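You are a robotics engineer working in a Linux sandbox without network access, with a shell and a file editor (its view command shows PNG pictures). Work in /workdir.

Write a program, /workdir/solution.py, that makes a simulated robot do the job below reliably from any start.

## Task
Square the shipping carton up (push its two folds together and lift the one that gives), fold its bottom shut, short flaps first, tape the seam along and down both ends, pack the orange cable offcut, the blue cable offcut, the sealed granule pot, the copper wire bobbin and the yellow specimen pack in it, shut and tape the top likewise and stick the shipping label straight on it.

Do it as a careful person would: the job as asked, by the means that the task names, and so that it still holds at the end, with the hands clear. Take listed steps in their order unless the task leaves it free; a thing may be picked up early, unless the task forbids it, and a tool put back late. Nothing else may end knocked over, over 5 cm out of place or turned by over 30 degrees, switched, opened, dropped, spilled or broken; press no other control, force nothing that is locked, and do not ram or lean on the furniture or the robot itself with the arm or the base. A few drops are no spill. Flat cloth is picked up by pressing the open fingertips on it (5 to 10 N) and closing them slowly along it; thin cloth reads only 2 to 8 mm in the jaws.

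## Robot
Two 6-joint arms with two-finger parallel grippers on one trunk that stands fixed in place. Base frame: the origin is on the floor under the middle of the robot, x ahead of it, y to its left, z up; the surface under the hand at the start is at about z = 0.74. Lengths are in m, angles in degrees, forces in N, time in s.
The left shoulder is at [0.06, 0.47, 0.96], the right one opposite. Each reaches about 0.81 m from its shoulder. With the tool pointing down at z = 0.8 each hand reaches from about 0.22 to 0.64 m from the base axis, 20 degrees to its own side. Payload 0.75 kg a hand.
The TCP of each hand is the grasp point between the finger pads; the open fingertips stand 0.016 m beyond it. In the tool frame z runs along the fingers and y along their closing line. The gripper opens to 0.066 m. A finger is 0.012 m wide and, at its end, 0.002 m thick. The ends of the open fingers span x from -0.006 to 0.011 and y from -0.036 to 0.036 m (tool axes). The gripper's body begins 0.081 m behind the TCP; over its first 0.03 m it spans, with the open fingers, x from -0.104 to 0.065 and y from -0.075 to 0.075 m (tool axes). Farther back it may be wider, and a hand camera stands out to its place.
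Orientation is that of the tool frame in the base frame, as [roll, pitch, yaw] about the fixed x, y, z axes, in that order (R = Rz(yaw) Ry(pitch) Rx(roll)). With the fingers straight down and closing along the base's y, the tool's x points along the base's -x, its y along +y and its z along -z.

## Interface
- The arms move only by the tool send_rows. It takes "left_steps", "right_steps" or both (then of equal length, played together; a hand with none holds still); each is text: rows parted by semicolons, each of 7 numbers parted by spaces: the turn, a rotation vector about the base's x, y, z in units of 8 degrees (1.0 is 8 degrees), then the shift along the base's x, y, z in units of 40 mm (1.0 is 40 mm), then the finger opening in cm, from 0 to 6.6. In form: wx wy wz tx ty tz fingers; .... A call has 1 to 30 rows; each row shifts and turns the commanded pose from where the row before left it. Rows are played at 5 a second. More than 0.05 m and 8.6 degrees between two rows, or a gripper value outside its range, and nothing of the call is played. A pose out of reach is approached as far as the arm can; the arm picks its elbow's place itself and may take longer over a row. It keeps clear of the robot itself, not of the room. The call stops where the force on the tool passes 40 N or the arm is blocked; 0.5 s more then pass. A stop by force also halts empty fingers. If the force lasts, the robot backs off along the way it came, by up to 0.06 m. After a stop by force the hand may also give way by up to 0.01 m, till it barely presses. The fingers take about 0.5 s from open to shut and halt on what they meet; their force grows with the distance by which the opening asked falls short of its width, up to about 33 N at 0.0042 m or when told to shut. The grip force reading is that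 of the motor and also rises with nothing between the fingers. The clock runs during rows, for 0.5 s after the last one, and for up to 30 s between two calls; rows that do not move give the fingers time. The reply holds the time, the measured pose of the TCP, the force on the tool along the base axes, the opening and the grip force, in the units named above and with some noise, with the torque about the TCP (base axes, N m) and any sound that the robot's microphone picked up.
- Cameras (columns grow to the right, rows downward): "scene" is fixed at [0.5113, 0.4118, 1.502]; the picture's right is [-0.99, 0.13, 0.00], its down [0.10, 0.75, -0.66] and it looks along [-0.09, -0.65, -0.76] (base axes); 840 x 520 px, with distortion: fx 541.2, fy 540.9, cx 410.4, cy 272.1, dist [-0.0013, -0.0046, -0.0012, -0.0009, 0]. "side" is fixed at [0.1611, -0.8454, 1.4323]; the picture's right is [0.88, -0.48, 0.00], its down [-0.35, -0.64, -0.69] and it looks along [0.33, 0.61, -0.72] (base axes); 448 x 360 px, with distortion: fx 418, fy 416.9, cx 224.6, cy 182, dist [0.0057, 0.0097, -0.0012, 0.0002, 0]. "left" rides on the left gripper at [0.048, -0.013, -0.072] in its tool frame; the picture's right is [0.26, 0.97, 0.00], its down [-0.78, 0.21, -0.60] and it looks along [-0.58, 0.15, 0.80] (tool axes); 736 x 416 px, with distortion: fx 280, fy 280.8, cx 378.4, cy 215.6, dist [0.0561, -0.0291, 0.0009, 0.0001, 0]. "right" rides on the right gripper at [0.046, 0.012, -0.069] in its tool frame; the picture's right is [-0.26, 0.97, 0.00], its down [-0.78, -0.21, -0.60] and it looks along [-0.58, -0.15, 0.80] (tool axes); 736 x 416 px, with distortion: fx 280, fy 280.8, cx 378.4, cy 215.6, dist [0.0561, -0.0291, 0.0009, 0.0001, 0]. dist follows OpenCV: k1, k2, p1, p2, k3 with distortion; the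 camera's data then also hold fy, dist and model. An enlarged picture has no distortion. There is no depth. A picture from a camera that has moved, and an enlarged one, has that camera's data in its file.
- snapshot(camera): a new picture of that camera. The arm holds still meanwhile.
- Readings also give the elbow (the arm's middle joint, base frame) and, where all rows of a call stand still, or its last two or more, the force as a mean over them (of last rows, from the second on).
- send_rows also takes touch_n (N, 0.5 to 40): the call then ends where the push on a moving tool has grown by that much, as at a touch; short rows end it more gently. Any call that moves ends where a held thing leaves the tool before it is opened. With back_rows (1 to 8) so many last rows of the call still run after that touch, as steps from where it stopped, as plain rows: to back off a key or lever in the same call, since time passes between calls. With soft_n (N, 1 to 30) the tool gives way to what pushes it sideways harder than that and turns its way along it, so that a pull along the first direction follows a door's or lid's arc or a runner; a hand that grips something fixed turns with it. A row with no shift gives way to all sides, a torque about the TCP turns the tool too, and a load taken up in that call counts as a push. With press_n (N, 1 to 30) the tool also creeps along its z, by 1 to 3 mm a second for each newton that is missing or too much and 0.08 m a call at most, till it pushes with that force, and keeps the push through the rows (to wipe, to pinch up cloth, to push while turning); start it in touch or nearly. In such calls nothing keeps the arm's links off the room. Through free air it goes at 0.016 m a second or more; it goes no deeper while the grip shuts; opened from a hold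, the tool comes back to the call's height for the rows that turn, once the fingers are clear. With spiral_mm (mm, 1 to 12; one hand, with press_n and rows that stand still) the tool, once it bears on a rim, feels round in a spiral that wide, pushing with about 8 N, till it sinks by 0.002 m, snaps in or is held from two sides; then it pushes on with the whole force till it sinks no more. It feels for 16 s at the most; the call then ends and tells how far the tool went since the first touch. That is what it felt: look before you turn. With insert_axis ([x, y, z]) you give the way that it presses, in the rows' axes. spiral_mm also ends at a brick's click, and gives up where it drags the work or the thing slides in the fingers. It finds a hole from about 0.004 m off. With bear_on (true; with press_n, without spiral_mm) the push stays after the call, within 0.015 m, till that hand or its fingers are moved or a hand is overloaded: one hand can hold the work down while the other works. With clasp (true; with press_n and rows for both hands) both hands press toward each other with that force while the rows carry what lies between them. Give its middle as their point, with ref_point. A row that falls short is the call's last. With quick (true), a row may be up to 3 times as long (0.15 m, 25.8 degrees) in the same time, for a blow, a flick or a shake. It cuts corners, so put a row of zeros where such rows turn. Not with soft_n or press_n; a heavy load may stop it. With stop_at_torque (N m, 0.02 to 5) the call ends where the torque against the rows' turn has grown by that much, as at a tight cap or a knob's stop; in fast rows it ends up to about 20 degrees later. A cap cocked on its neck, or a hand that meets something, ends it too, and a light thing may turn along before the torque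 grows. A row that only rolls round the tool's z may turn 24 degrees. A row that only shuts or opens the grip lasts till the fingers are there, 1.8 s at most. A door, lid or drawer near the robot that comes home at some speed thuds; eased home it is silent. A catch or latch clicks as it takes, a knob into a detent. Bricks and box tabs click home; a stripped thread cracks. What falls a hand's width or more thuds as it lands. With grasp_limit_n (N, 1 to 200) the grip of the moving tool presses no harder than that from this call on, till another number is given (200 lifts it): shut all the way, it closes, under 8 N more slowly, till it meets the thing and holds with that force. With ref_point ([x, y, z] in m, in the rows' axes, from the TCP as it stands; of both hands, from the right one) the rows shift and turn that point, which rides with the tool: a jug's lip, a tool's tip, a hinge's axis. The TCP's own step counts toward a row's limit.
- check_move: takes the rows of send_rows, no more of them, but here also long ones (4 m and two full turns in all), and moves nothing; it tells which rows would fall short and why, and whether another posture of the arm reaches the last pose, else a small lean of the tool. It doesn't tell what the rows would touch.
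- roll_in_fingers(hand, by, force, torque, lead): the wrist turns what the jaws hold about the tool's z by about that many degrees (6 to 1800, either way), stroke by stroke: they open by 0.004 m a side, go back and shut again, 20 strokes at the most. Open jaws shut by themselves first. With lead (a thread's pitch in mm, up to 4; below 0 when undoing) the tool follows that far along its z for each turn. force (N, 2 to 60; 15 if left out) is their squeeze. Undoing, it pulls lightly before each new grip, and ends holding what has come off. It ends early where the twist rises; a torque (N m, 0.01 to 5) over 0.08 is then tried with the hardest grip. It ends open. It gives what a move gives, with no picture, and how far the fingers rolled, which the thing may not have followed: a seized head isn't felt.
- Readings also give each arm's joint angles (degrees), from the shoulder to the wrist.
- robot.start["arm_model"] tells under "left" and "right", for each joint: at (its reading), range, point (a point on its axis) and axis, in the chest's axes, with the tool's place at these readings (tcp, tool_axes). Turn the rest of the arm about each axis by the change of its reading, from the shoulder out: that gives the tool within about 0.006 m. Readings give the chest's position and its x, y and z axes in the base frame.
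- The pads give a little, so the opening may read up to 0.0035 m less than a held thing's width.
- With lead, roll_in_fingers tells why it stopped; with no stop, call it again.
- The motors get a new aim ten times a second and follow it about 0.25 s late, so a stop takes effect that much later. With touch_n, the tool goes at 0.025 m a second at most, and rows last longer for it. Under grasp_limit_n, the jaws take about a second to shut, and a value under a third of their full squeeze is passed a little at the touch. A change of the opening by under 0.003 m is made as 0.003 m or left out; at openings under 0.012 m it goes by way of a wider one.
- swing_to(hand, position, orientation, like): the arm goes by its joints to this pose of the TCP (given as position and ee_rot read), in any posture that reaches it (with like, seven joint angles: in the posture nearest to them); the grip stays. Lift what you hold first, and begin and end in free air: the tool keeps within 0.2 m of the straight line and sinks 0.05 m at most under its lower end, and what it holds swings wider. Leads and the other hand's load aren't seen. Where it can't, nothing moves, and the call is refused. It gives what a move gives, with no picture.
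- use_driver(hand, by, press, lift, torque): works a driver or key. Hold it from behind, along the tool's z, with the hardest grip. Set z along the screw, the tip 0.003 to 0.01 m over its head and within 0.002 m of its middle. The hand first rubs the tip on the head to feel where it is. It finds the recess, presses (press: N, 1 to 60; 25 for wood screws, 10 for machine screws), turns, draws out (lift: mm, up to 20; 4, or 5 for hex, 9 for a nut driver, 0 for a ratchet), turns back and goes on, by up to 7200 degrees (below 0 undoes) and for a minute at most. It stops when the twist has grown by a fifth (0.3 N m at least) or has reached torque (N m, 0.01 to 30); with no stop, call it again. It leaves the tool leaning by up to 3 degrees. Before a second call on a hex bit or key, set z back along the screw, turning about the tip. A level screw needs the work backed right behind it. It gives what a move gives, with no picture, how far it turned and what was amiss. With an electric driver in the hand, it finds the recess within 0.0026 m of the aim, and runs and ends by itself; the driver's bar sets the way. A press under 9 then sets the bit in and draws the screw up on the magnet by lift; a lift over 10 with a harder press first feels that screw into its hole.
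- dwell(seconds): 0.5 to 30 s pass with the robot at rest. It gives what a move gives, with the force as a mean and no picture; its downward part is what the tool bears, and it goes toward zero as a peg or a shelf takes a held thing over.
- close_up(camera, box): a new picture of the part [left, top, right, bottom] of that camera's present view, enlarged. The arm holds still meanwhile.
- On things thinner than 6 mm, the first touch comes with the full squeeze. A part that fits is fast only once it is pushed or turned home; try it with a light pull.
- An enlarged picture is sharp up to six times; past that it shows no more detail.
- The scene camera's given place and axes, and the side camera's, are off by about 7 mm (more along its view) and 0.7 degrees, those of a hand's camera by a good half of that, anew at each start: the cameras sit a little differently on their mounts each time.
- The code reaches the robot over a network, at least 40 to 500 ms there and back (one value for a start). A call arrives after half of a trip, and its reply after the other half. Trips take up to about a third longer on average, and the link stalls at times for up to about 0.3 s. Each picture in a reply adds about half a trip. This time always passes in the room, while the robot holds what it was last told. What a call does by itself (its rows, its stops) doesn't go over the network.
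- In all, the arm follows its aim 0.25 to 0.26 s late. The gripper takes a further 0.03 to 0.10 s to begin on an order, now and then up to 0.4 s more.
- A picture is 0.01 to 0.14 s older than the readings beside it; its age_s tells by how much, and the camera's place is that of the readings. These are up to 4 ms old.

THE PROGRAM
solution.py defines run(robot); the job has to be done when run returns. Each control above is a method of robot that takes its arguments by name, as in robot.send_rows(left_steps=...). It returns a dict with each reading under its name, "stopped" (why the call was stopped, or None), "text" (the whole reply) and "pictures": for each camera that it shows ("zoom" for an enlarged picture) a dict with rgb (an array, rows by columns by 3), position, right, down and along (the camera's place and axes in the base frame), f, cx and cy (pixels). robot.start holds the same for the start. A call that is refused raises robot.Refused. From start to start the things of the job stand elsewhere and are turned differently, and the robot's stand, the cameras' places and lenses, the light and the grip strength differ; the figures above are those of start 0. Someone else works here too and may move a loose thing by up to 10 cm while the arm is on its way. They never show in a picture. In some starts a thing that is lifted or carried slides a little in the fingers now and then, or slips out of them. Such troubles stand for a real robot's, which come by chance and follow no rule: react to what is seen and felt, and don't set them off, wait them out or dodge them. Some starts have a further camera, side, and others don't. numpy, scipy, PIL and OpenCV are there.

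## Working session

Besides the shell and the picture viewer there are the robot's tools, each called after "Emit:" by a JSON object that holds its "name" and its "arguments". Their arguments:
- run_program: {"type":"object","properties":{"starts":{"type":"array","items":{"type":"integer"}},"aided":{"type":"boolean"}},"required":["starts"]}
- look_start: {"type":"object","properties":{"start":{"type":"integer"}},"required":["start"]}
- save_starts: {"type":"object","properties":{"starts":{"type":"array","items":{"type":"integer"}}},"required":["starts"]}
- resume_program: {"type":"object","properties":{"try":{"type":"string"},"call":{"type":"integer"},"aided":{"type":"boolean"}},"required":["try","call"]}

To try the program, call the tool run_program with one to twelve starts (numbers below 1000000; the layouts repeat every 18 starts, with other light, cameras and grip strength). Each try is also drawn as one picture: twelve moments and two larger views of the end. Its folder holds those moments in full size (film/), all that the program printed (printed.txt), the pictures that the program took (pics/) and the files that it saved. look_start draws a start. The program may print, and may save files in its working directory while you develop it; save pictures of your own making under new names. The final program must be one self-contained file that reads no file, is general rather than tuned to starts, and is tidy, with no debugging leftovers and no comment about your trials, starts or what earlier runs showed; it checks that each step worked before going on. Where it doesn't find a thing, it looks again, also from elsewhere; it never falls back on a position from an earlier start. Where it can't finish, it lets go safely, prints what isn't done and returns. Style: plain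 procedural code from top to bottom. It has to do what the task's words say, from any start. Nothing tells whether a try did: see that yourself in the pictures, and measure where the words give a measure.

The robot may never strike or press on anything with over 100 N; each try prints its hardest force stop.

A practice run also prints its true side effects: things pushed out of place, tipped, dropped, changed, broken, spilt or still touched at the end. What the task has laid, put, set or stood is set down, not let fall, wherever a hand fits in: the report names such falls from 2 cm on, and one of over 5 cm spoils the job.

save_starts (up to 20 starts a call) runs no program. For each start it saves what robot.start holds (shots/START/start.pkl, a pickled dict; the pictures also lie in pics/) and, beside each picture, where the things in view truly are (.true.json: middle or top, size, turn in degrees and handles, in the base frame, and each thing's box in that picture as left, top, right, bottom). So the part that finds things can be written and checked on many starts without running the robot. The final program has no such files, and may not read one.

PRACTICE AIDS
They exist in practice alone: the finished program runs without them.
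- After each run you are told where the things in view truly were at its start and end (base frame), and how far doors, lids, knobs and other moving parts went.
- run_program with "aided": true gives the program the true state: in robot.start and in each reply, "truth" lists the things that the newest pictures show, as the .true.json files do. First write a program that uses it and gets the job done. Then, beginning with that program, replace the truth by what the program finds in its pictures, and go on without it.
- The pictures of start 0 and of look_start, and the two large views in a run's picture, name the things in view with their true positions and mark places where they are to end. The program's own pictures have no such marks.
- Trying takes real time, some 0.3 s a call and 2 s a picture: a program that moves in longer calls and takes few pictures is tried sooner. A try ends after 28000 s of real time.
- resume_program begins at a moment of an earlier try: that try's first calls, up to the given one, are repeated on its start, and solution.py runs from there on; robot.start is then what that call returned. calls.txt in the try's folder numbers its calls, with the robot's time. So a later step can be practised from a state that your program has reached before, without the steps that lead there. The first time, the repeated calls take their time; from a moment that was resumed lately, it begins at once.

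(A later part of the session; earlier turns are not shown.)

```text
truly, at the start (base frame, m): shipping carton middle [0.44, -0.218, 0.742], turned -87.0 degrees; orange cable offcut middle [0.407, -0.047, 0.754], turned -12.0 degrees; shipping carton inside top [0.395, -0.22, 0.828], turned -87.0 degrees; blue cable offcut middle [0.409, 0.024, 0.752], turned 2.0 degrees; sealed granule pot middle [0.503, 0.194, 0.76], turned 69.0 degrees; copper wire bobbin middle [0.434, 0.096, 0.758], turned -79.0 degrees; yellow specimen pack middle [0.318, 0.114, 0.754], turned -62.0 degrees; shipping label middle [0.571, 0.021, 0.815], turned -56.0 degrees; shipping carton left bottom flap middle [0.348, -0.187, 0.749], turned to 0.0 degrees (shut 90.0, open 0.0); shipping carton front bottom flap middle [0.346, -0.223, 0.742], turned to 0.0 degrees (shut 90.0, open 0.0); shipping carton back bottom flap middle [0.353, -0.392, 0.752], turned to 0.0 degrees (shut 90.0, open 0.0); shipping carton left wall middle [0.438, -0.183, 0.749], turned to 2.0 degrees (shut 90.0, open 0.0); shipping carton back wall middle [0.447, -0.388, 0.752], turned to 178.0 degrees (shut 90.0, open 0.0); label feeder middle [0.592, 0.035, 0.777], turned -56.0 degrees; shipping carton right bottom flap middle [0.359, -0.427, 0.745], turned to -0.0 degrees (shut 90.0, open 0.0); shipping carton right wall middle [0.449, -0.423, 0.745], turned to 2.0 degrees (shut 90.0, open 0.0)
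truly, at the end (base frame, m): shipping carton middle [0.436, -0.107, 0.792], turned -49.0 degrees; orange cable offcut middle [0.39, -0.114, 0.761], turned -48.0 degrees; shipping carton inside top [0.37, -0.164, 0.748], turned -49.0 degrees; blue cable offcut middle [0.313, -0.18, 0.759], turned -48.0 degrees; sealed granule pot middle [0.369, -0.171, 0.763], turned -42.0 degrees; copper wire bobbin middle [0.367, -0.172, 0.801], turned -161.0 degrees; yellow specimen pack middle [0.321, -0.117, 0.761], turned 42.0 degrees; shipping label middle [0.386, -0.119, 0.845], turned -141.0 degrees; shipping carton back top flap middle [0.339, -0.195, 0.843], turned to 89.9 degrees (shut 90.0, open 0.0); shipping carton right top flap middle [0.422, -0.225, 0.839], turned to 90.4 degrees (shut 90.0, open 0.0); shipping carton back wall middle [0.306, -0.223, 0.792], turned to 90.8 degrees (shut 90.0, open 0.0)
truly, parts that move: shipping carton left bottom flap turns from 90 (shut) to 0 (open) degrees: 0 at the start, -27.4 to 144 on the way, 89.7 at the end; shipping carton front bottom flap turns from 90 (shut) to 0 (open) degrees: 0 at the start, 0 to 90.3 on the way, 90 at the end; shipping carton back bottom flap turns from 90 (shut) to 0 (open) degrees: 0 at the start, 0 to 90.3 on the way, 90 at the end; shipping carton left wall turns from 90 (shut) to 0 (open) degrees: 2 at the start, 2 to 135 on the way, 89.2 at the end; shipping carton back wall turns from 90 (shut) to 0 (open) degrees: 178 at the start, 45 to 178 on the way, 90.8 at the end; shipping carton right bottom flap turns from 90 (shut) to 0 (open) degrees: -0 at the start, -33.5 to 147.2 on the way, 89.7 at the end; shipping carton right wall turns from 90 (shut) to 0 (open) degrees: 2 at the start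, 2 to 135 on the way, 89.2 at the end; shipping carton left top flap turns from 90 (shut) to 0 (open) degrees: 0 at the start, -26.2 to 137 on the way, 90.1 at the end
The carton is packed, taped and labelled.

start 233: the program ran to its end; ended at 1385 s after 550 calls; force stops 0; side effects: none; picture: runs/118_start233/film.png
truly, at the start (base frame, m): shipping carton middle [0.369, -0.126, 0.742], turned -79.0 degrees; orange cable offcut middle [0.389, 0.077, 0.754], turned -3.0 degrees; shipping carton inside top [0.325, -0.135, 0.828], turned -79.0 degrees; blue cable offcut middle [0.464, 0.33, 0.752], turned 93.0 degrees; sealed granule pot middle [0.389, 0.289, 0.76], turned -93.0 degrees; copper wire bobbin middle [0.39, 0.17, 0.758], turned -122.0 degrees; yellow specimen pack middle [0.638, 0.244, 0.754], turned -143.0 degrees; shipping label middle [0.56, 0.08, 0.815], turned -98.0 degrees; label feeder middle [0.586, 0.077, 0.777], turned -98.0 degrees; shipping carton left bottom flap middle [0.274, -0.109, 0.749], turned to 0.0 degrees (shut 90.0, open 0.0); shipping carton front bottom flap middle [0.277, -0.145, 0.742], turned to 0.0 degrees (shut 90.0, open 0.0); shipping carton left wall middle [0.362, -0.092, 0.749], turned to 2.0 degrees (shut 90.0, open 0.0); shipping carton left top flap middle [0.45, -0.074, 0.749], turned to 0.0 degrees (shut 90.0, open 0.0); shipping carton back bottom flap middle [0.311, -0.311, 0.752], turned to 0.0 degrees (shut 90.0, open 0.0); shipping carton front top flap middle [0.461, -0.107, 0.742], turned to 0.0 degrees (shut 90.0, open 0.0); shipping carton back wall middle [0.402, -0.292, 0.752], turned to 178.0 degrees (shut 90.0, open 0.0)
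truly, at the end (base frame, m): shipping carton middle [0.44, -0.105, 0.792], turned -49.0 degrees; shipping carton inside top [0.375, -0.162, 0.748], turned -49.0 degrees; blue cable offcut middle [0.317, -0.178, 0.759], turned -50.0 degrees; sealed granule pot middle [0.378, -0.166, 0.763], turned 153.0 degrees; copper wire bobbin middle [0.375, -0.165, 0.801], turned 158.0 degrees; yellow specimen pack middle [0.325, -0.11, 0.761], turned 43.0 degrees; shipping label middle [0.389, -0.113, 0.845], turned -142.0 degrees; red tape gun middle [0.529, -0.515, 0.769], turned 17.0 degrees; shipping carton right top flap middle [0.426, -0.222, 0.839], turned to 90.3 degrees (shut 90.0, open 0.0); shipping carton back top flap middle [0.342, -0.191, 0.843], turned to 89.9 degrees (shut 90.0, open 0.0); shipping carton back wall middle [0.31, -0.219, 0.792], turned to 90.3 degrees (shut 90.0, open 0.0)
truly, parts that move: shipping carton left bottom flap turns from 90 (shut) to 0 (open) degrees: 0 at the start, -25.5 to 144.9 on the way, 89.7 at the end; shipping carton front bottom flap turns from 90 (shut) to 0 (open) degrees: 0 at the start, 0 to 90.3 on the way, 90 at the end; shipping carton left wall turns from 90 (shut) to 0 (open) degrees: 2 at the start, 2 to 135 on the way, 89.7 at the end; shipping carton left top flap turns from 90 (shut) to 0 (open) degrees: 0 at the start, -26.6 to 137 on the way, 90.1 at the end; shipping carton back bottom flap turns from 90 (shut) to 0 (open) degrees: 0 at the start, 0 to 90.3 on the way, 90 at the end; shipping carton front top flap turns from 90 (shut) to 0 (open) degrees: 0 at the start, -4 to 90.3 on the way, 90.3 at the end; shipping carton back wall turns from 90 (shut) to 0 (open) degrees: 178 at the start, 45 to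 178 on the way, 90.3 at the end; shipping carton back top flap turns from 90 (shut) to 0 (open) degrees: 0 at the start, -0.3 to 90.3 on the way, 89.9 at the end
The carton is packed, taped and labelled.

start 226: the program ran to its end; ended at 1246 s after 528 calls; force stops 0; side effects: none; picture: runs/118_start226/film.png
truly, at the start (base frame, m): orange cable offcut middle [0.301, 0.115, 0.754], turned -6.0 degrees; shipping carton inside top [0.237, -0.125, 0.828], turned -70.0 degrees; blue cable offcut middle [0.282, 0.196, 0.752], turned -2.0 degrees; sealed granule pot middle [0.409, 0.287, 0.76], turned -14.0 degrees; copper wire bobbin middle [0.368, 0.366, 0.758], turned 136.0 degrees; yellow specimen pack middle [0.59, 0.231, 0.754], turned 167.0 degrees; shipping label middle [0.436, 0.139, 0.815], turned -85.0 degrees; label feeder middle [0.462, 0.142, 0.777], turned -85.0 degrees; shipping carton left wall middle [0.267, -0.077, 0.749], turned to 2.0 degrees (shut 90.0, open 0.0); shipping carton left top flap middle [0.351, -0.046, 0.749], turned to 0.0 degrees (shut 90.0, open 0.0); shipping carton left bottom flap middle [0.183, -0.108, 0.749], turned to 0.0 degrees (shut 90.0, open 0.0); shipping carton front top flap middle [0.367, -0.078, 0.742], turned to 0.0 degrees (shut 90.0, open 0.0); shipping carton front bottom flap middle [0.191, -0.142, 0.742], turned to 0.0 degrees (shut 90.0, open 0.0); shipping carton back wall middle [0.337, -0.269, 0.752], turned to 178.0 degrees (shut 90.0, open 0.0); shipping carton back top flap middle [0.426, -0.237, 0.752], turned to 0.0 degrees (shut 90.0, open 0.0); shipping carton back bottom flap middle [0.249, -0.302, 0.752], turned to 0.0 degrees (shut 90.0, open 0.0)
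truly, at the end (base frame, m): shipping carton middle [0.418, -0.097, 0.792], turned -50.0 degrees; orange cable offcut middle [0.373, -0.104, 0.761], turned -49.0 degrees; shipping carton inside top [0.352, -0.153, 0.748], turned -50.0 degrees; blue cable offcut middle [0.296, -0.171, 0.759], turned -48.0 degrees; sealed granule pot middle [0.352, -0.159, 0.763], turned -127.0 degrees; copper wire bobbin middle [0.348, -0.156, 0.801], turned 24.0 degrees; yellow specimen pack middle [0.303, -0.104, 0.761], turned -139.0 degrees; shipping label middle [0.371, -0.109, 0.845], turned -140.0 degrees; red tape gun middle [0.435, -0.522, 0.769], turned -25.0 degrees; label feeder middle [0.465, 0.157, 0.777], turned -90.0 degrees; shipping carton right top flap middle [0.403, -0.215, 0.838], turned to 91.1 degrees (shut 90.0, open 0.0); shipping carton back top flap middle [0.32, -0.184, 0.843], turned to 89.9 degrees (shut 90.0, open 0.0); shipping carton back wall middle [0.288, -0.212, 0.792], turned to 91.2 degrees (shut 90.0, open 0.0); shipping carton right wall middle [0.431, -0.248, 0.792], turned to 88.8 degrees (shut 90.0, open 0.0)
truly, parts that move: shipping carton left wall turns from 90 (shut) to 0 (open) degrees: 2 at the start, 2 to 135 on the way, 88.8 at the end; shipping carton left top flap turns from 90 (shut) to 0 (open) degrees: 0 at the start, -26.1 to 137 on the way, 90.1 at the end; shipping carton left bottom flap turns from 90 (shut) to 0 (open) degrees: 0 at the start, -28.2 to 145.1 on the way, 89.7 at the end; shipping carton front top flap turns from 90 (shut) to 0 (open) degrees: 0 at the start, -3.3 to 90.4 on the way, 90.3 at the end; shipping carton front bottom flap turns from 90 (shut) to 0 (open) degrees: 0 at the start, 0 to 90.3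 on the way, 90 at the end; shipping carton back wall turns from 90 (shut) to 0 (open) degrees: 178 at the start, 45 to 178 on the way, 91.2 at the end; shipping carton back top flap turns from 90 (shut) to 0 (open) degrees: 0 at the start, -6.2 to 90.3 on the way, 89.9 at the end; shipping carton back bottom flap turns from 90 (shut) to 0 (open) degrees: 0 at the start, 0 to 90.3 on the way, 90 at the end
The carton is packed, taped and labelled.

start 228: the program ran to its end; ended at 1512 s after 546 calls; force stops 0; side effects: none; picture: runs/118_start228/film.png
truly, at the start (base frame, m): shipping carton middle [0.41, -0.072, 0.742], turned -80.0 degrees; orange cable offcut middle [0.327, 0.117, 0.754], turned 1.0 degrees; shipping carton inside top [0.366, -0.079, 0.828], turned -80.0 degrees; blue cable offcut middle [0.312, 0.172, 0.752], turned -3.0 degrees; sealed granule pot middle [0.27, 0.345, 0.76], turned 177.0 degrees; copper wire bobbin middle [0.368, 0.313, 0.758], turned 9.0 degrees; yellow specimen pack middle [0.452, 0.335, 0.754], turned 7.0 degrees; shipping label middle [0.462, 0.169, 0.815], turned -96.0 degrees; shipping carton left bottom flap middle [0.316, -0.052, 0.749], turned to 0.0 degrees (shut 90.0, open 0.0); shipping carton left wall middle [0.404, -0.037, 0.749], turned to 2.0 degrees (shut 90.0, open 0.0); shipping carton front bottom flap middle [0.318, -0.088, 0.742], turned to 0.0 degrees (shut 90.0, open 0.0); label feeder middle [0.488, 0.167, 0.777], turned -96.0 degrees; shipping carton left top flap middle [0.493, -0.022, 0.749], turned to 0.0 degrees (shut 90.0, open 0.0); shipping carton front top flap middle [0.503, -0.056, 0.742], turned to 0.0 degrees (shut 90.0, open 0.0); shipping carton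 back bottom flap middle [0.346, -0.255, 0.752], turned to 0.0 degrees (shut 90.0, open 0.0); shipping carton back wall middle [0.438, -0.239, 0.752], turned to 178.0 degrees (shut 90.0, open 0.0)
truly, at the end (base frame, m): shipping carton middle [0.416, -0.101, 0.792], turned -50.0 degrees; orange cable offcut middle [0.371, -0.105, 0.761], turned -50.0 degrees; shipping carton inside top [0.35, -0.157, 0.748], turned -50.0 degrees; blue cable offcut middle [0.292, -0.17, 0.759], turned -48.0 degrees; sealed granule pot middle [0.351, -0.159, 0.763], turned 61.0 degrees; copper wire bobbin middle [0.349, -0.161, 0.801], turned -105.0 degrees; yellow specimen pack middle [0.296, -0.104, 0.761], turned -139.0 degrees; shipping label middle [0.366, -0.111, 0.845], turned -140.0 degrees; label feeder middle [0.488, 0.167, 0.777], turned -96.0 degrees; red tape gun middle [0.509, -0.489, 0.769], turned 11.0 degrees; shipping carton right top flap middle [0.401, -0.219, 0.839], turned to 90.4 degrees (shut 90.0, open 0.0); shipping carton back top flap middle [0.319, -0.188, 0.843], turned to 89.9 degrees (shut 90.0, open 0.0); shipping carton back wall middle [0.286, -0.216, 0.792], turned to 91.1 degrees (shut 90.0, open 0.0); shipping carton right wall middle [0.43, -0.251, 0.792], turned to 88.9 degrees (shut 90.0, open 0.0)
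truly, parts that move: shipping carton left bottom flap turns from 90 (shut) to 0 (open) degrees: 0 at the start, -27.7 to 142.9 on the way, 89.7 at the end; shipping carton left wall turns from 90 (shut) to 0 (open) degrees: 2 at the start, 2 to 135 on the way, 88.9 at the end; shipping carton front bottom flap turns from 90 (shut) to 0 (open) degrees: 0 at the start, 0 to 90.3 on the way, 90 at the end; shipping carton left top flap turns from 90 (shut) to 0 (open) degrees: 0 at the start, -24.9 to 137.1 on the way, 90.1 at the end; shipping carton front top flap turns from 90 (shut) to 0 (open) degrees: 0 at the start, -1.8 to 90.3 on the way, 90.3 at the end; shipping carton back bottom flap turns from 90 (shut) to 0 (open) degrees: 0 at the start, 0 to 90.3 on the way, 90 at the end; shipping carton back wall turns from 90 (shut) to 0 (open) degrees: 178 at the start, 45 to 178 on the way, 91.1 at the end; shipping carton right bottom flap turns from 90 (shut) to 0 (open) degrees: -0 at the start, -33.3 to 148.8 on the way, 89.7 at the end
The carton is packed, taped and labelled.

start 222: the program ran to its end; ended at 1310 s after 573 calls; force stops 0; side effects: none; picture: runs/118_start222/film.png
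truly, at the start (base frame, m): shipping carton middle [0.44, -0.115, 0.742], turned -90.0 degrees; orange cable offcut middle [0.373, 0.044, 0.754], turned 6.0 degrees; shipping carton inside top [0.395, -0.115, 0.828], turned -90.0 degrees; blue cable offcut middle [0.484, 0.292, 0.752], turned 167.0 degrees; sealed granule pot middle [0.31, 0.147, 0.76], turned -115.0 degrees; copper wire bobbin middle [0.416, 0.216, 0.758], turned 125.0 degrees; yellow specimen pack middle [0.455, 0.121, 0.754], turned -104.0 degrees; shipping label middle [0.56, 0.1, 0.815], turned -90.0 degrees; shipping carton left bottom flap middle [0.35, -0.08, 0.749], turned to 0.0 degrees (shut 90.0, open 0.0); shipping carton front bottom flap middle [0.346, -0.115, 0.742], turned to 0.0 degrees (shut 90.0, open 0.0); shipping carton left wall middle [0.44, -0.08, 0.749], turned to 2.0 degrees (shut 90.0, open 0.0); shipping carton back bottom flap middle [0.346, -0.285, 0.752], turned to 0.0 degrees (shut 90.0, open 0.0); shipping carton back wall middle [0.44, -0.285, 0.752], turned to 178.0 degrees (shut 90.0, open 0.0); shipping carton left top flap middle [0.53, -0.08, 0.749], turned to 0.0 degrees (shut 90.0, open 0.0); shipping carton front top flap middle [0.534, -0.115, 0.742], turned to 0.0 degrees (shut 90.0, open 0.0); shipping carton right bottom flap middle [0.35, -0.32, 0.745], turned to -0.0 degrees (shut 90.0, open 0.0)
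truly, at the end (base frame, m): shipping carton middle [0.439, -0.097, 0.792], turned -49.0 degrees; orange cable offcut middle [0.392, -0.1, 0.761], turned 131.0 degrees; shipping carton inside top [0.373, -0.154, 0.748], turned -49.0 degrees; blue cable offcut middle [0.319, -0.168, 0.759], turned 130.0 degrees; sealed granule pot middle [0.373, -0.157, 0.763], turned 134.0 degrees; copper wire bobbin middle [0.371, -0.155, 0.801], turned 44.0 degrees; yellow specimen pack middle [0.323, -0.101, 0.761], turned 41.0 degrees; shipping label middle [0.388, -0.111, 0.845], turned -140.0 degrees; red tape gun middle [0.461, -0.531, 0.769], turned 9.0 degrees; shipping carton right top flap middle [0.425, -0.214, 0.839], turned to 90.2 degrees (shut 90.0, open 0.0); shipping carton back top flap middle [0.341, -0.184, 0.843], turned to 89.9 degrees (shut 90.0, open 0.0); shipping carton back wall middle [0.308, -0.212, 0.792], turned to 90.5 degrees (shut 90.0, open 0.0)
truly, parts that move: shipping carton left bottom flap turns from 90 (shut) to 0 (open) degrees: 0 at the start, -28.4 to 144.4 on the way, 89.7 at the end; shipping carton front bottom flap turns from 90 (shut) to 0 (open) degrees: 0 at the start, 0 to 90.3 on the way, 90 at the end; shipping carton left wall turns from 90 (shut) to 0 (open) degrees: 2 at the start, 2 to 135 on the way, 89.5 at the end; shipping carton back bottom flap turns from 90 (shut) to 0 (open) degrees: 0 at the start, 0 to 90.3 on the way, 90 at the end; shipping carton back wall turns from 90 (shut) to 0 (open) degrees: 178 at the start, 45 to 178 on the way, 90.5 at the end; shipping carton left top flap turns from 90 (shut) to 0 (open) degrees: 0 at the start, -30.1 to 137 on the way, 90 at the end; shipping carton front top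 flap turns from 90 (shut) to 0 (open) degrees: 0 at the start, -2.5 to 90.3 on the way, 90.3 at the end; shipping carton right bottom flap turns from 90 (shut) to 0 (open) degrees: -0 at the start, -32.4 to 148.3 on the way, 89.7 at the end
The carton is packed, taped and labelled.

start 220: the program ran to its end; ended at 1449 s after 565 calls; force stops 0; side effects: none; picture: runs/118_start220/film.png
truly, at the start (base frame, m): shipping carton middle [0.389, -0.189, 0.742], turned -69.0 degrees; orange cable offcut middle [0.416, 0.021, 0.754], turned 178.0 degrees; shipping carton inside top [0.347, -0.205, 0.828], turned -69.0 degrees; blue cable offcut middle [0.347, 0.099, 0.752], turned -3.0 degrees; sealed granule pot middle [0.447, 0.284, 0.76], turned -5.0 degrees; copper wire bobbin middle [0.384, 0.203, 0.758], turned -173.0 degrees; yellow specimen pack middle [0.263, 0.245, 0.754], turned 167.0 degrees; shipping label middle [0.552, 0.039, 0.815], turned -86.0 degrees; shipping carton left wall middle [0.376, -0.156, 0.749], turned to 2.0 degrees (shut 90.0, open 0.0); shipping carton front bottom flap middle [0.301, -0.223, 0.742], turned to 0.0 degrees (shut 90.0, open 0.0); shipping carton left bottom flap middle [0.292, -0.188, 0.749], turned to 0.0 degrees (shut 90.0, open 0.0); shipping carton back wall middle [0.45, -0.347, 0.752], turned to 178.0 degrees (shut 90.0, open 0.0); shipping carton back bottom flap middle [0.362, -0.381, 0.752], turned to 0.0 degrees (shut 90.0, open 0.0); shipping carton left top flap middle [0.46, -0.124, 0.749], turned to 0.0 degrees (shut 90.0, open 0.0); shipping carton front top flap middle [0.477, -0.155, 0.742], turned to 0.0 degrees (shut 90.0, open 0.0); shipping carton right wall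 middle [0.463, -0.38, 0.745], turned to 2.0 degrees (shut 90.0, open 0.0)
truly, at the end (base frame, m): shipping carton middle [0.41, -0.096, 0.792], turned -47.0 degrees; orange cable offcut middle [0.368, -0.102, 0.761], turned 134.0 degrees; shipping carton inside top [0.347, -0.155, 0.748], turned -47.0 degrees; blue cable offcut middle [0.293, -0.176, 0.759], turned -48.0 degrees; sealed granule pot middle [0.344, -0.162, 0.763], turned -27.0 degrees; copper wire bobbin middle [0.347, -0.163, 0.801], turned 164.0 degrees; yellow specimen pack middle [0.293, -0.107, 0.761], turned -138.0 degrees; shipping label middle [0.362, -0.111, 0.845], turned -137.0 degrees; red tape gun middle [0.486, -0.586, 0.769], turned -5.0 degrees; shipping carton right top flap middle [0.401, -0.214, 0.839], turned to 90.7 degrees (shut 90.0, open 0.0); shipping carton back top flap middle [0.317, -0.187, 0.843], turned to 89.9 degrees (shut 90.0, open 0.0); shipping carton back wall middle [0.285, -0.217, 0.792], turned to 90.9 degrees (shut 90.0, open 0.0)
truly, parts that move: shipping carton left wall turns from 90 (shut) to 0 (open) degrees: 2 at the start, 2 to 135 on the way, 89.1 at the end; shipping carton front bottom flap turns from 90 (shut) to 0 (open) degrees: 0 at the start, 0 to 90.3 on the way, 90 at the end; shipping carton left bottom flap turns from 90 (shut) to 0 (open) degrees: 0 at the start, -28.1 to 144.4 on the way, 89.7 at the end; shipping carton back wall turns from 90 (shut) to 0 (open) degrees: 178 at the start, 45 to 178 on the way, 90.9 at the end; shipping carton back bottom flap turns from 90 (shut) to 0 (open) degrees: 0 at the start, 0 to 90.3 on the way, 90 at the end; shipping carton left top flap turns from 90 (shut) to 0 (open) degrees: 0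 at the start, -26.5 to 137.1 on the way, 90.1 at the end; shipping carton front top flap turns from 90 (shut) to 0 (open) degrees: 0 at the start, -2.6 to 90.3 on the way, 90.3 at the end; shipping carton right wall turns from 90 (shut) to 0 (open) degrees: 2 at the start, 2 to 135 on the way, 89.1 at the end
The carton is packed, taped and labelled.
```

View /workdir/runs/118_start221/film.png

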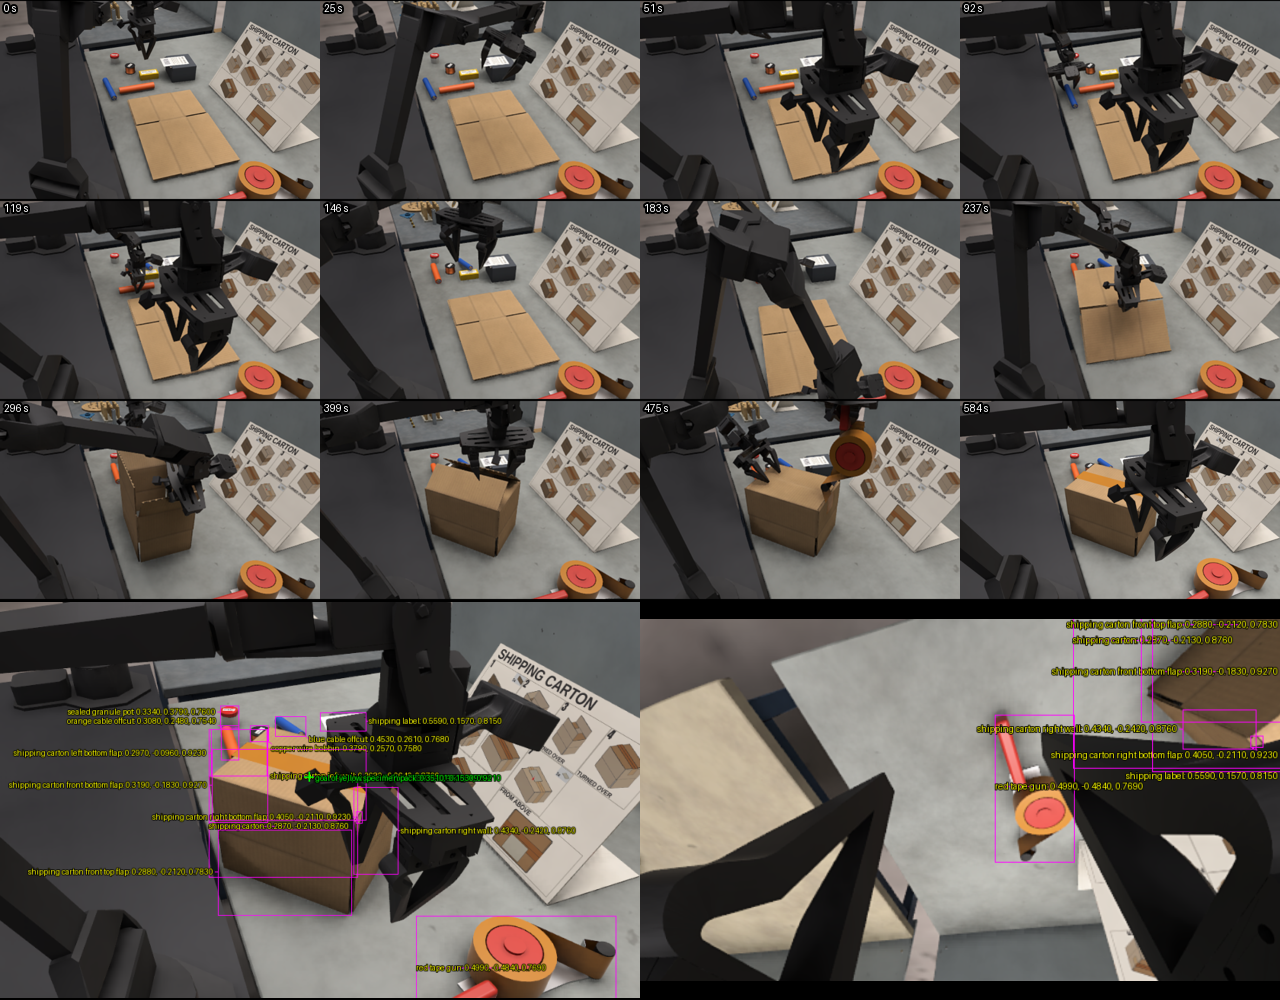

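View /workdir/runs/118_start230/film.png

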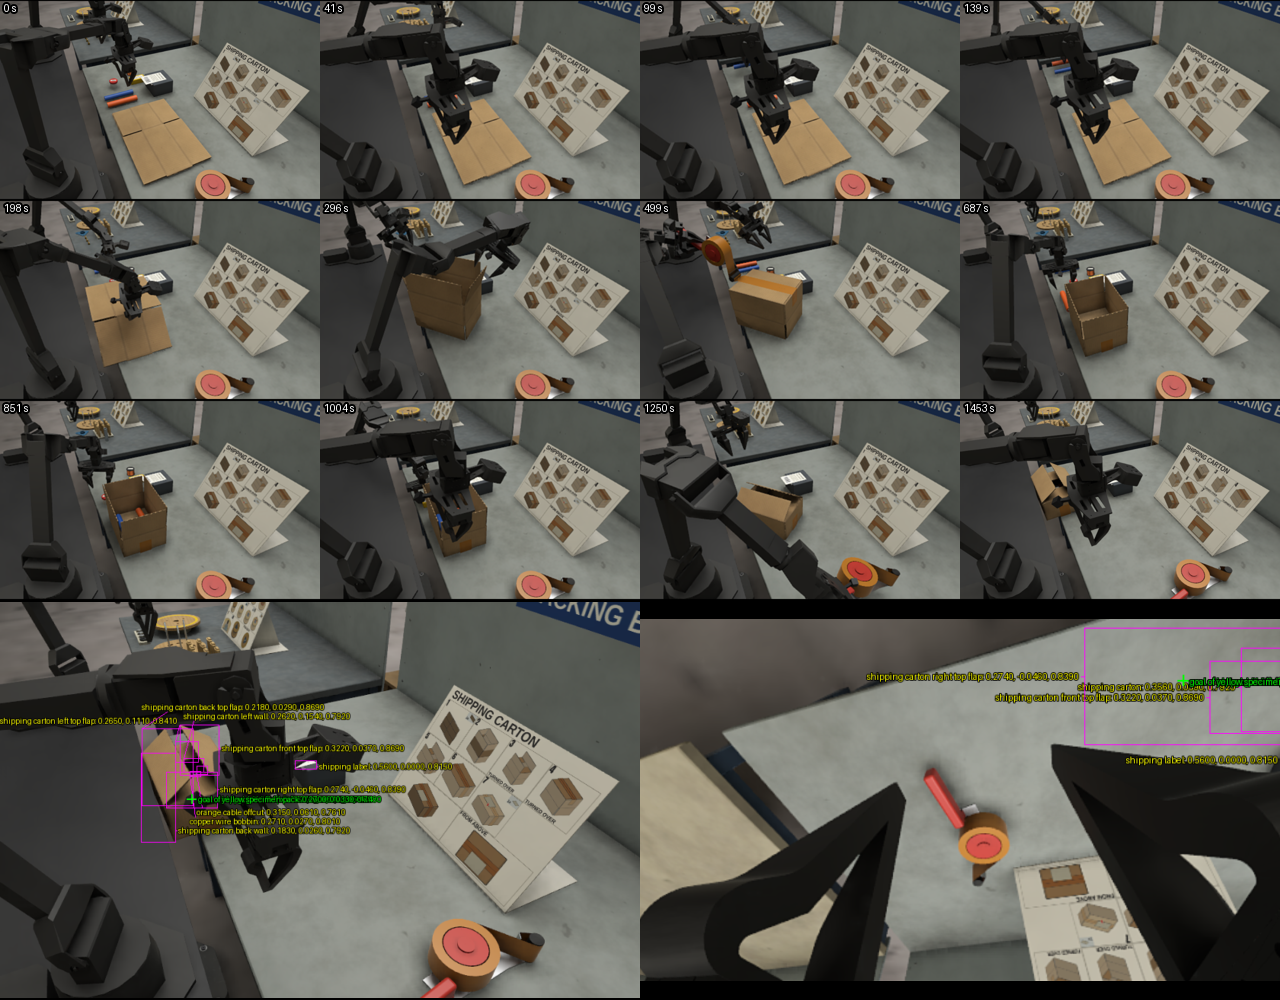

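```bash
cd /workdir; ls runs/118_start230 runs/118_start230/film; ls runs/118_start230/pics | tail -20; tail -70 runs/118_start230/calls.txt | cut -c1-220; cat src/dev.py
```

```text
runs/118_start230:
calls.txt
film
film.png
pics
printed.txt
solution.py

runs/118_start230/film:
00_0s.png
01_41s.png
02_99s.png
03_139s.png
04_198s.png
05_296s.png
06_499s.png
07_687s.png
08_851s.png
09_1004s.png
10_1250s.png
11_1453s.png
559_left.json
559_left.png
560_right.json
560_right.png
562_right.json
562_right.png
576_left.json
576_left.png
639_left.json
639_left.png
640_right.json
640_right.png
642_left.json
642_left.png
643_right.json
643_right.png
645_left.json
645_left.png
646_right.json
646_right.png
520 1270.2 s send_rows
521 1271.5 s send_rows
522 1272.7 s send_rows
523 1274.7 s send_rows
524 1279.6 s send_rows
525 1281.8 s send_rows
526 1283.7 s send_rows
527 1285.2 s send_rows
528 1286.6 s send_rows
529 1288.1 s send_rows
530 1291.1 s send_rows
531 1293.0 s send_rows
532 1294.4 s send_rows
533 1295.9 s send_rows
534 1297.3 s send_rows
535 1300.8 s send_rows
536 1302.7 s send_rows
537 1304.2 s send_rows
538 1305.6 s send_rows
539 1307.0 s send_rows
540 1313.1 s send_rows
541 1315.8 s send_rows
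542 1322.6 s send_rows
543 1323.7 s send_rows
544 1324.9 s send_rows
545 1327.9 s send_rows
546 1332.4 s send_rows
547 1334.7 s send_rows
548 1341.6 s send_rows
549 1345.6 s send_rows
550 1352.5 s send_rows
551 1353.9 s send_rows
552 1356.7 s send_rows
553 1361.5 s send_rows
554 1364.1 s send_rows
555 1366.0 s send_rows
556 1367.8 s send_rows
557 1369.3 s send_rows
558 1370.7 s send_rows
559 1372.2 s send_rows
560 1375.2 s send_rows
561 1377.1 s send_rows
562 1378.6 s send_rows
563 1380.0 s send_rows
564 1381.5 s send_rows
565 1384.9 s send_rows
566 1386.8 s send_rows
567 1388.2 s send_rows
568 1389.7 s send_rows
569 1391.2 s send_rows
570 1394.9 s send_rows
571 1401.8 s send_rows
572 1404.1 s send_rows
573 1411.0 s send_rows
574 1414.5 s send_rows
575 1419.8 s send_rows
576 1421.7 s send_rows
577 1423.3 s send_rows
578 1430.3 s send_rows
579 1433.3 s send_rows
580 1433.6 s snapshot
581 1434.2 s snapshot
582 1438.2 s send_rows
583 1438.5 s snapshot
584 1439.0 s snapshot
585 1444.8 s send_rows
586 1445.1 s snapshot
587 1445.6 s snapshot
588 1449.7 s send_rows
589 1452.6 s send_rows

# ================================================================ DEV ONLY
import glob, pickle, copy, time, traceback
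np.set_printoptions(precision=4, suppress=True, linewidth=200)
_log=open('log.txt','w'); _tr=open('trace.txt','w'); _hist={}; _n=[0]
import sys
def print(*a):
    _log.write(' '.join(str(x) for x in a)+'\n'); _log.flush()
def _key(): r=S['reply']; return (r['time_s'],tuple(r['left_position']),tuple(r['right_position']))
class _R:
    def __init__(s,r): s._r=r; s.start=r.start; s.Refused=r.Refused
    def __getattr__(s,n):
        f=getattr(s._r,n)
        def g(**k):
            r=f(**k); m=re.search(r'heard: .*',r.get('text','')); _n[0]+=1
            if m and not re.fullmatch(r'heard: (rip,? ?)*',m.group(0).strip()): print("    ~",_n[0],m.group(0)[7:90].strip())
            elif m: _tr.write('   rip x%d\n'%m.group(0).count('rip'))
            return r
        return g
def init(robot):
    begin(_R(robot))
    if robot.start['time_s']>0:
        best=(9,None,None); k=_key()
        for f in sorted(glob.glob('/workdir/runs/*/state2.pkl')):
            for kk,v in pickle.load(open(f,'rb')).items():
                d=abs(kk[0]-k[0])*0.001+np.abs(A(kk[1])-k[1]).max()+np.abs(A(kk[2])-k[2]).max()
                if d<=best[0]: best=(d,f,v)
        S.update(best[2])
        S.setdefault('packed',[])
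        print('resumed',best[1][14:-11],'%.4f'%best[0],S.get('stage'))
def mark(tag=''):
    S['reply']=S['robot'].dwell(seconds=0.5); S['stage']=tag
    _hist[_key()]=copy.deepcopy({k:v for k,v in S.items() if k not in('robot','reply')}); pickle.dump(_hist,open('state2.pkl','wb')); print('MARK',tag,'call',_n[0],'t=',S['reply']['time_s'])
def f3(v,k=1000): return ' '.join('%d'%round(x*k) for x in v)
def show(tag,hs=HANDS,q=False):
    r=S['reply']
    print(' ',tag,*[f"{h[0]}({f3(fingertips(h))}) e({f3(pose(h)[0]-S['aim'][h][0])}) F({f3(r[h+'_contact_force'],1)})"+(f" q({f3(np.delete(r[h+'_joint angles'],2),1)})" if q else '') for h in ([hs] if isinstance(hs,str) else hs)])
_go=go
def go(**kw):
    why=_go(**kw); fr=sys._getframe(1); ch=[]
    while fr and len(ch)<3 and fr.f_code.co_name not in('stages','run'):
        if fr.f_code.co_name not in('g','go','move','together','<lambda>','<listcomp>','<genexpr>'): ch.append('%s:%d'%(fr.f_code.co_name,fr.f_lineno))
        fr=fr.f_back
    r=S['reply']; _tr.write('%d t%d %s '%(_n[0],r['time_s'],'<'.join(ch))+' '.join(f"{h[0]}({f3(fingertips(h))}) e({f3(pose(h)[0]-S['aim'][h][0])}) F({f3(r[h+'_contact_force'],1)}) g{opening(h)*1e3:.1f}" for h in HANDS if kw.get(h))+(' STOP '+why[:70] if why else '')+'\n'); _tr.flush()
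    if why and 'changed by as much' not in why: print('  STOP',_n[0],ch[:2],why.replace('the force on the tool','F').replace(' hand out of reach, approached as far as the arm can','').replace(' (1 is at the shoulder)','')[:90])
    return why
def truth(name):
    for t in S['reply'].get('truth',[]):
        if t['name']==name: return t
def snap(cam='scene'):
    S['reply']={**S['reply'],**S['robot'].snapshot(camera=cam)}; return S['reply']['pictures'][cam]
def carton(tag=''):
    o={}
    for t in S['reply'].get('truth',[]):
        n=t['name'].replace('shipping carton','').strip()
        if 'carton' in t['name'] and 'now' in t:
            k=''.join(w[0] for w in n.split()); v=t['now']
            if k=='bw': v=180-v
            if k[1]=='w': k='W'
            o[k[:2]]='%s=%.0f'%(k[:2],v)
        elif t['name']=='shipping carton': o['A']="C(%s) yaw%d"%(f3(t['centre']),t['yaw'])
        elif n=='inside top' and t['centre'][2]>0.84: o['B']='M(%s)'%f3(t['centre'])
    print('   T',tag,' '.join(o[k] for k in sorted(o,key=lambda k:k[::-1]) if not o[k].endswith(('=0','=-0','=1','=-1'))))
def wall():
    for t in S['reply'].get('truth',[]):
        if t['name'].endswith(('left wall','right wall')): return t['now']
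        if t['name'].endswith('back wall'): return 180-t['now']
def cframe():
    if truth('shipping carton') is None: snap('scene')
    if truth('shipping carton') is None: snap('side')
    t=truth('shipping carton'); c=A(t['centre']); c[2]=TABLE; a=t['yaw']; return c,a,heading(a),heading(a+90)
def zoomat(cam,P,half):
    if cam in HANDS or 'cam'+cam not in S: pic=snap(cam); S['cam'+cam]={**{k:A(v) for k,v in pic.items() if k!='rgb'},'rgb_h':pic['rgb'].shape[0],'rgb_w':pic['rgb'].shape[1]}
    p=S['cam'+cam]; d=A(P)-p['position']; z=d@p['along']; c=A([p['f']*(d@p['right'])/z+p['cx'],p['f']*(d@p['down'])/z+p['cy']]); r=half*p['f']/np.linalg.norm(d)
    S['reply']={**S['reply'],**S['robot'].close_up(camera=cam,box=[int(b) for b in(max(0,c[0]-r*1.6),max(0,c[1]-r),min(p['rgb_w']-1,c[0]+r*1.6),min(p['rgb_h']-1,c[1]+r))])}
def chk(h,w,tag=''):
    q,D=joints_for(h,w[0],w[1]); print('  ik',tag,h[0],'D=%.3f'%D,f3(q,1),'' if reaches(h,w[0],w[1]) else 'NO')

_looks=[]; _look=look; S_TRUTH={}
def look(camera):
    r=S['robot'].snapshot(camera=camera); v=view_of(camera,r['pictures'][camera])
    for t in r.get('truth',[]): S_TRUTH[t['name']]=t
    S['reply']={**S['reply'],'truth':r.get('truth',[])}
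    _looks.append(dict(camera=camera,at=np.round(v['given'][0],4),reply={k:x for k,x in S['reply'].items() if k not in('pictures','text')},tag=S.get('tag',''),error=dict(S['error']),grey=dict(S['grey']),extra=copy.deepcopy({k:S[k] for k in('box','gun','flat') if k in S})))
    pickle.dump(_looks,open('looks.pkl','wb')); return v

_fit=fit; _fits=[]
def fit(*a,**k):
    r=_fit(*a,**k); _fits.append(r); del _fits[:-12]; return r
def agreed(x):
    for r in _fits[::-1]:
        if len(r[0])>=len(x) and np.allclose(r[0][:len(x)],x): return '%d/%d'%tuple(r[2].sum(0))
def wrapf(name,after=None):
    f=globals()[name]
    def g(*a,**k):
        S['tag']=name if name!='survey' else 'survey'; t=time.process_time(); r=f(*a,**k)
        if after: after(a,r)
        return r
    globals()[name]=g
def _box(a,r): print('  BOX',_n[0],S['stance'],f3(S['box'][:2]),f3(S['box'][2:],1),agreed(S['box'])); carton()
def _flat(a,r):
    t=S_TRUTH.get('shipping carton'); print('  FLAT',f3(S['at']['flat'][:2]),'%.1f'%S['at']['flat'][2],'true',f3((A(t['centre'])+0.085*heading(t['yaw']))[:2]) if t else '',t and t['yaw'])
def _surv(a,r): print('  edge %.3f'%S['edge'],'leaflet',S['at'].get('leaflet'))
wrapf('sees_carton',lambda a,r:_box(a,r) if r else print('  NOT SEEN',_n[0],S['stance'])); wrapf('see_flat',_flat); wrapf('survey',_surv); wrapf('search',lambda a,r:print('  searched',a[0]))
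wrapf('take',lambda a,r:print('  [%d] take'%_n[0],a[0],a[1][:10],r,'tilt %d'%np.degrees(np.arccos(min(1,-a[2][2,2]))),'gap %.1f'%(opening(a[0])*1e3)))
wrapf('set_down',lambda a,r:print('  set',a[0],f3(a[2][:2]),'%d'%a[2][2],r)); wrapf('move_item')
wrapf('touch',lambda a,r:r and print('    touched',a[0],f3(fingertips(a[0])),'F',f3(S['reply'][a[0]+'_contact_force'],1)))
wrapf('sees_gun',lambda a,r:print('  GUN',_n[0],f3(S['gun'][:2],1),f3(S['gun'][2:]),agreed(S['gun']),'grip',S['reply']['right_grip_force']))
wrapf('shows_tape',lambda a,r:r or print('  NO TAPE',_n[0],a[0]))
wrapf('take_label',lambda a,r:print('  HELD',_n[0],r[0],f3(r[1][:2]),f3(r[1][2:],1),agreed(r[1])))
wrapf('put_in',lambda a,r:r or print('  NOT IN',_n[0],a[0]))
wrapf('draw_near',lambda a,r:print('  drew',_n[0],a[0],a[1]))
wrapf('bend_pair',lambda a,r:r or print('  JAM',_n[0]))
def stages(robot,steps):
    init(robot); names=[n for n,_ in steps]; first=names.index(S['stage'])+1 if S.get('stage') in names else 0
    for n,f in steps[first:]:
        try: f()
        except Failed as e: print('FAILED',n,_n[0],e); snap('scene'); return
        except Exception: print('CRASH',traceback.format_exc()[-700:]); return
        mark(n)
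```

```bash
cd /workdir && ls runs/118_start221/pics/*.png | xargs -n1 basename | tr '\n' ' '; echo; cat dev/vt.py; cat dev/s1.py; python3 - <<'E'
import cv2,numpy as np
d='runs/118_start230/pics/'
import glob
fs=sorted(glob.glob(d+'*.png'))[-12:]
ims=[cv2.resize(cv2.imread(f),(552,312)) for f in fs]
for im,f in zip(ims,fs): cv2.putText(im,f[-13:],(5,20),0,0.6,(0,255,0),2)
cv2.imwrite('/tmp/a.png',np.vstack([np.hstack(ims[i:i+3]) for i in range(0,12,3)]))
E
```

```text
000_left.png 000_right.png 000_scene.png 000_side.png 004_right.png 007_right.png 010_right.png 013_right.png 015_right.png 018_right.png 021_left.png 024_left.png 026_left.png 029_left.png 031_left.png 035_left.png 039_left.png 041_left.png 044_left.png 062_left.png 079_left.png 081_left.png 084_right.png 091_right.png 098_right.png 105_right.png 126_left.png 127_right.png 145_left.png 146_right.png 154_left.png 155_right.png 172_left.png 173_right.png 189_left.png 190_right.png 193_right.png 207_left.png 246_left.png 247_right.png 249_left.png 251_right.png 253_left.png 255_left.png 
# offline test bench for the vision code
import sys,pickle,glob,os,json,time; sys.path.insert(0,'/workdir')
import lib
for _f in sorted(glob.glob('/workdir/src/[a-y]_*.py')): exec(compile(open(_f).read(),_f,'exec'))
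np.set_printoptions(precision=2,suppress=True,linewidth=200)
def reset(): S.clear(); S.update(error={h:np.zeros(15) for h in HANDS},grey={},fingers={},eye={},at={},clouds={},load={},packed=[])
def img(v): return np.clip(v['rgb']*160,0,255).astype(np.uint8)[:,:,::-1].copy()
def draw(v,shape,im=None,col=(0,255,0)):
    im=img(v) if im is None else im
    for colour,parts in shape:
        c=project(v,np.concatenate(parts)); i,j,t,p,n=outline(v,c,[len(q) for q in parts],2.5)
        for q in p: cv2.circle(im,tuple(np.int32(q*16)),16,col,-1,cv2.LINE_AA,4)
    return im
def topview(v,x0,x1,y0,y1,z,res):
    g=np.stack(np.meshgrid(np.arange(y1,y0,-res),np.arange(x1,x0,-res)),-1)[...,::-1]; P=np.concatenate([g,np.full(g.shape[:2]+(1,),z)],-1)
    return cv2.remap(img(v),np.float32(project(v,P)),None,cv2.INTER_CUBIC)
def load44(s):
    reset(); d=f'/workdir/runs/044_start{s}'; T=[t for t in pickle.load(open(d+'/truth.pkl','rb')) if t['name']=='shipping carton'][0]; V=[]
    for f,(h,r,cam,sl) in zip([f for f in sorted(glob.glob(d+'/pics/*[t].png')) if '/000' not in f],pickle.load(open(d+'/rec.pkl','rb'))):
        S['reply']=r; V.append(view_of(h,lib.loadpic(f)))
    return V,T
def loadrun(d,tags=None):
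    """views of a run, with the calibration they had (or the last one)"""
    reset(); d=sorted(glob.glob('/workdir/runs/'+d+'*'))[0]; L=pickle.load(open(d+'/looks.pkl','rb')); V=[]
    fs=sorted([f for f in glob.glob(d+'/pics/*.png') if '/000' not in f and 'zoom' not in f],key=lambda s:int(os.path.basename(s).split('_')[0]))
    js=[(f,json.load(open(f[:-4]+'.json'))['position']) for f in fs]
    for l in L:
        k=[i for i,(f,p) in enumerate(js) if f.endswith(l['camera']+'.png') and np.abs(A(p)-l['at']).max()<2e-4]
        if not k: continue
        f=js.pop(k[0])[0]; S['reply']=l['reply']; S['grey'].update(l['grey']); S['error']=l['error']
        if tags and not any(t in l['tag'] for t in tags): continue
        v=view_of(l['camera'],lib.loadpic(f)); v.update(tag=l['tag'],truth={t['name']:t for t in l['reply'].get('truth',[])},extra=l['extra'],file=f,reply=l['reply']); V.append(v)
    for h in HANDS:
        s=[v['bright'] for v in V if v['camera']==h and v['tag']=='survey']
        if s and 'finger_mask' in globals(): S['fingers'][h]=finger_mask([v for v in V if v['camera']==h and v['tag']=='survey'])
    return V
def inside():
    c,a,e,n=carton_axes(); S['tag']='inside'; look_from('right',*vantage('right',around(c,0.09),-90 if abs(a+90)<20 else a,82))
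    print('   IN',*['%s(%s)'%(k.split()[-1][:3],f3(A(t['centre']-c-Z*TABLE)@rot(Z,a))) for k in ITEMS for t in [truth(k)] if t and np.linalg.norm((t['centre']-c)[:2])<0.14]); carton()
def lab():
    t=S_TRUTH.get('shipping label'); c=S_TRUTH.get('shipping carton')
    if t and c: print('   L',t['centre'],'off',wrap(t['yaw']-c['yaw'],90),'tilt',t['tilt'],t['foot_top_z'])
STEPS=[('survey',survey),('opened',square_up),('stood',stand_bottom_up),('atwork',lambda:carry_to(work_place())),
 ('longs',shut_flaps),('pics',tape_up),('upright',stand_upright),*[('p'+k.split()[0],lambda k=k:pack(k)) for k in ITEMS],('atwork2',lambda:(carry_to(work_place()),inside())),('longs2',shut_flaps),('pics2',tape_up),
 ('label',stick_label),('end',lambda:(check_label(),lab()))]
_drag=drag_flat
def drag_flat(goal): mark('cleared'); print('goal',goal); _drag(goal); mark('dragged')
def run(robot): stages(robot,STEPS); clear_hands()
```

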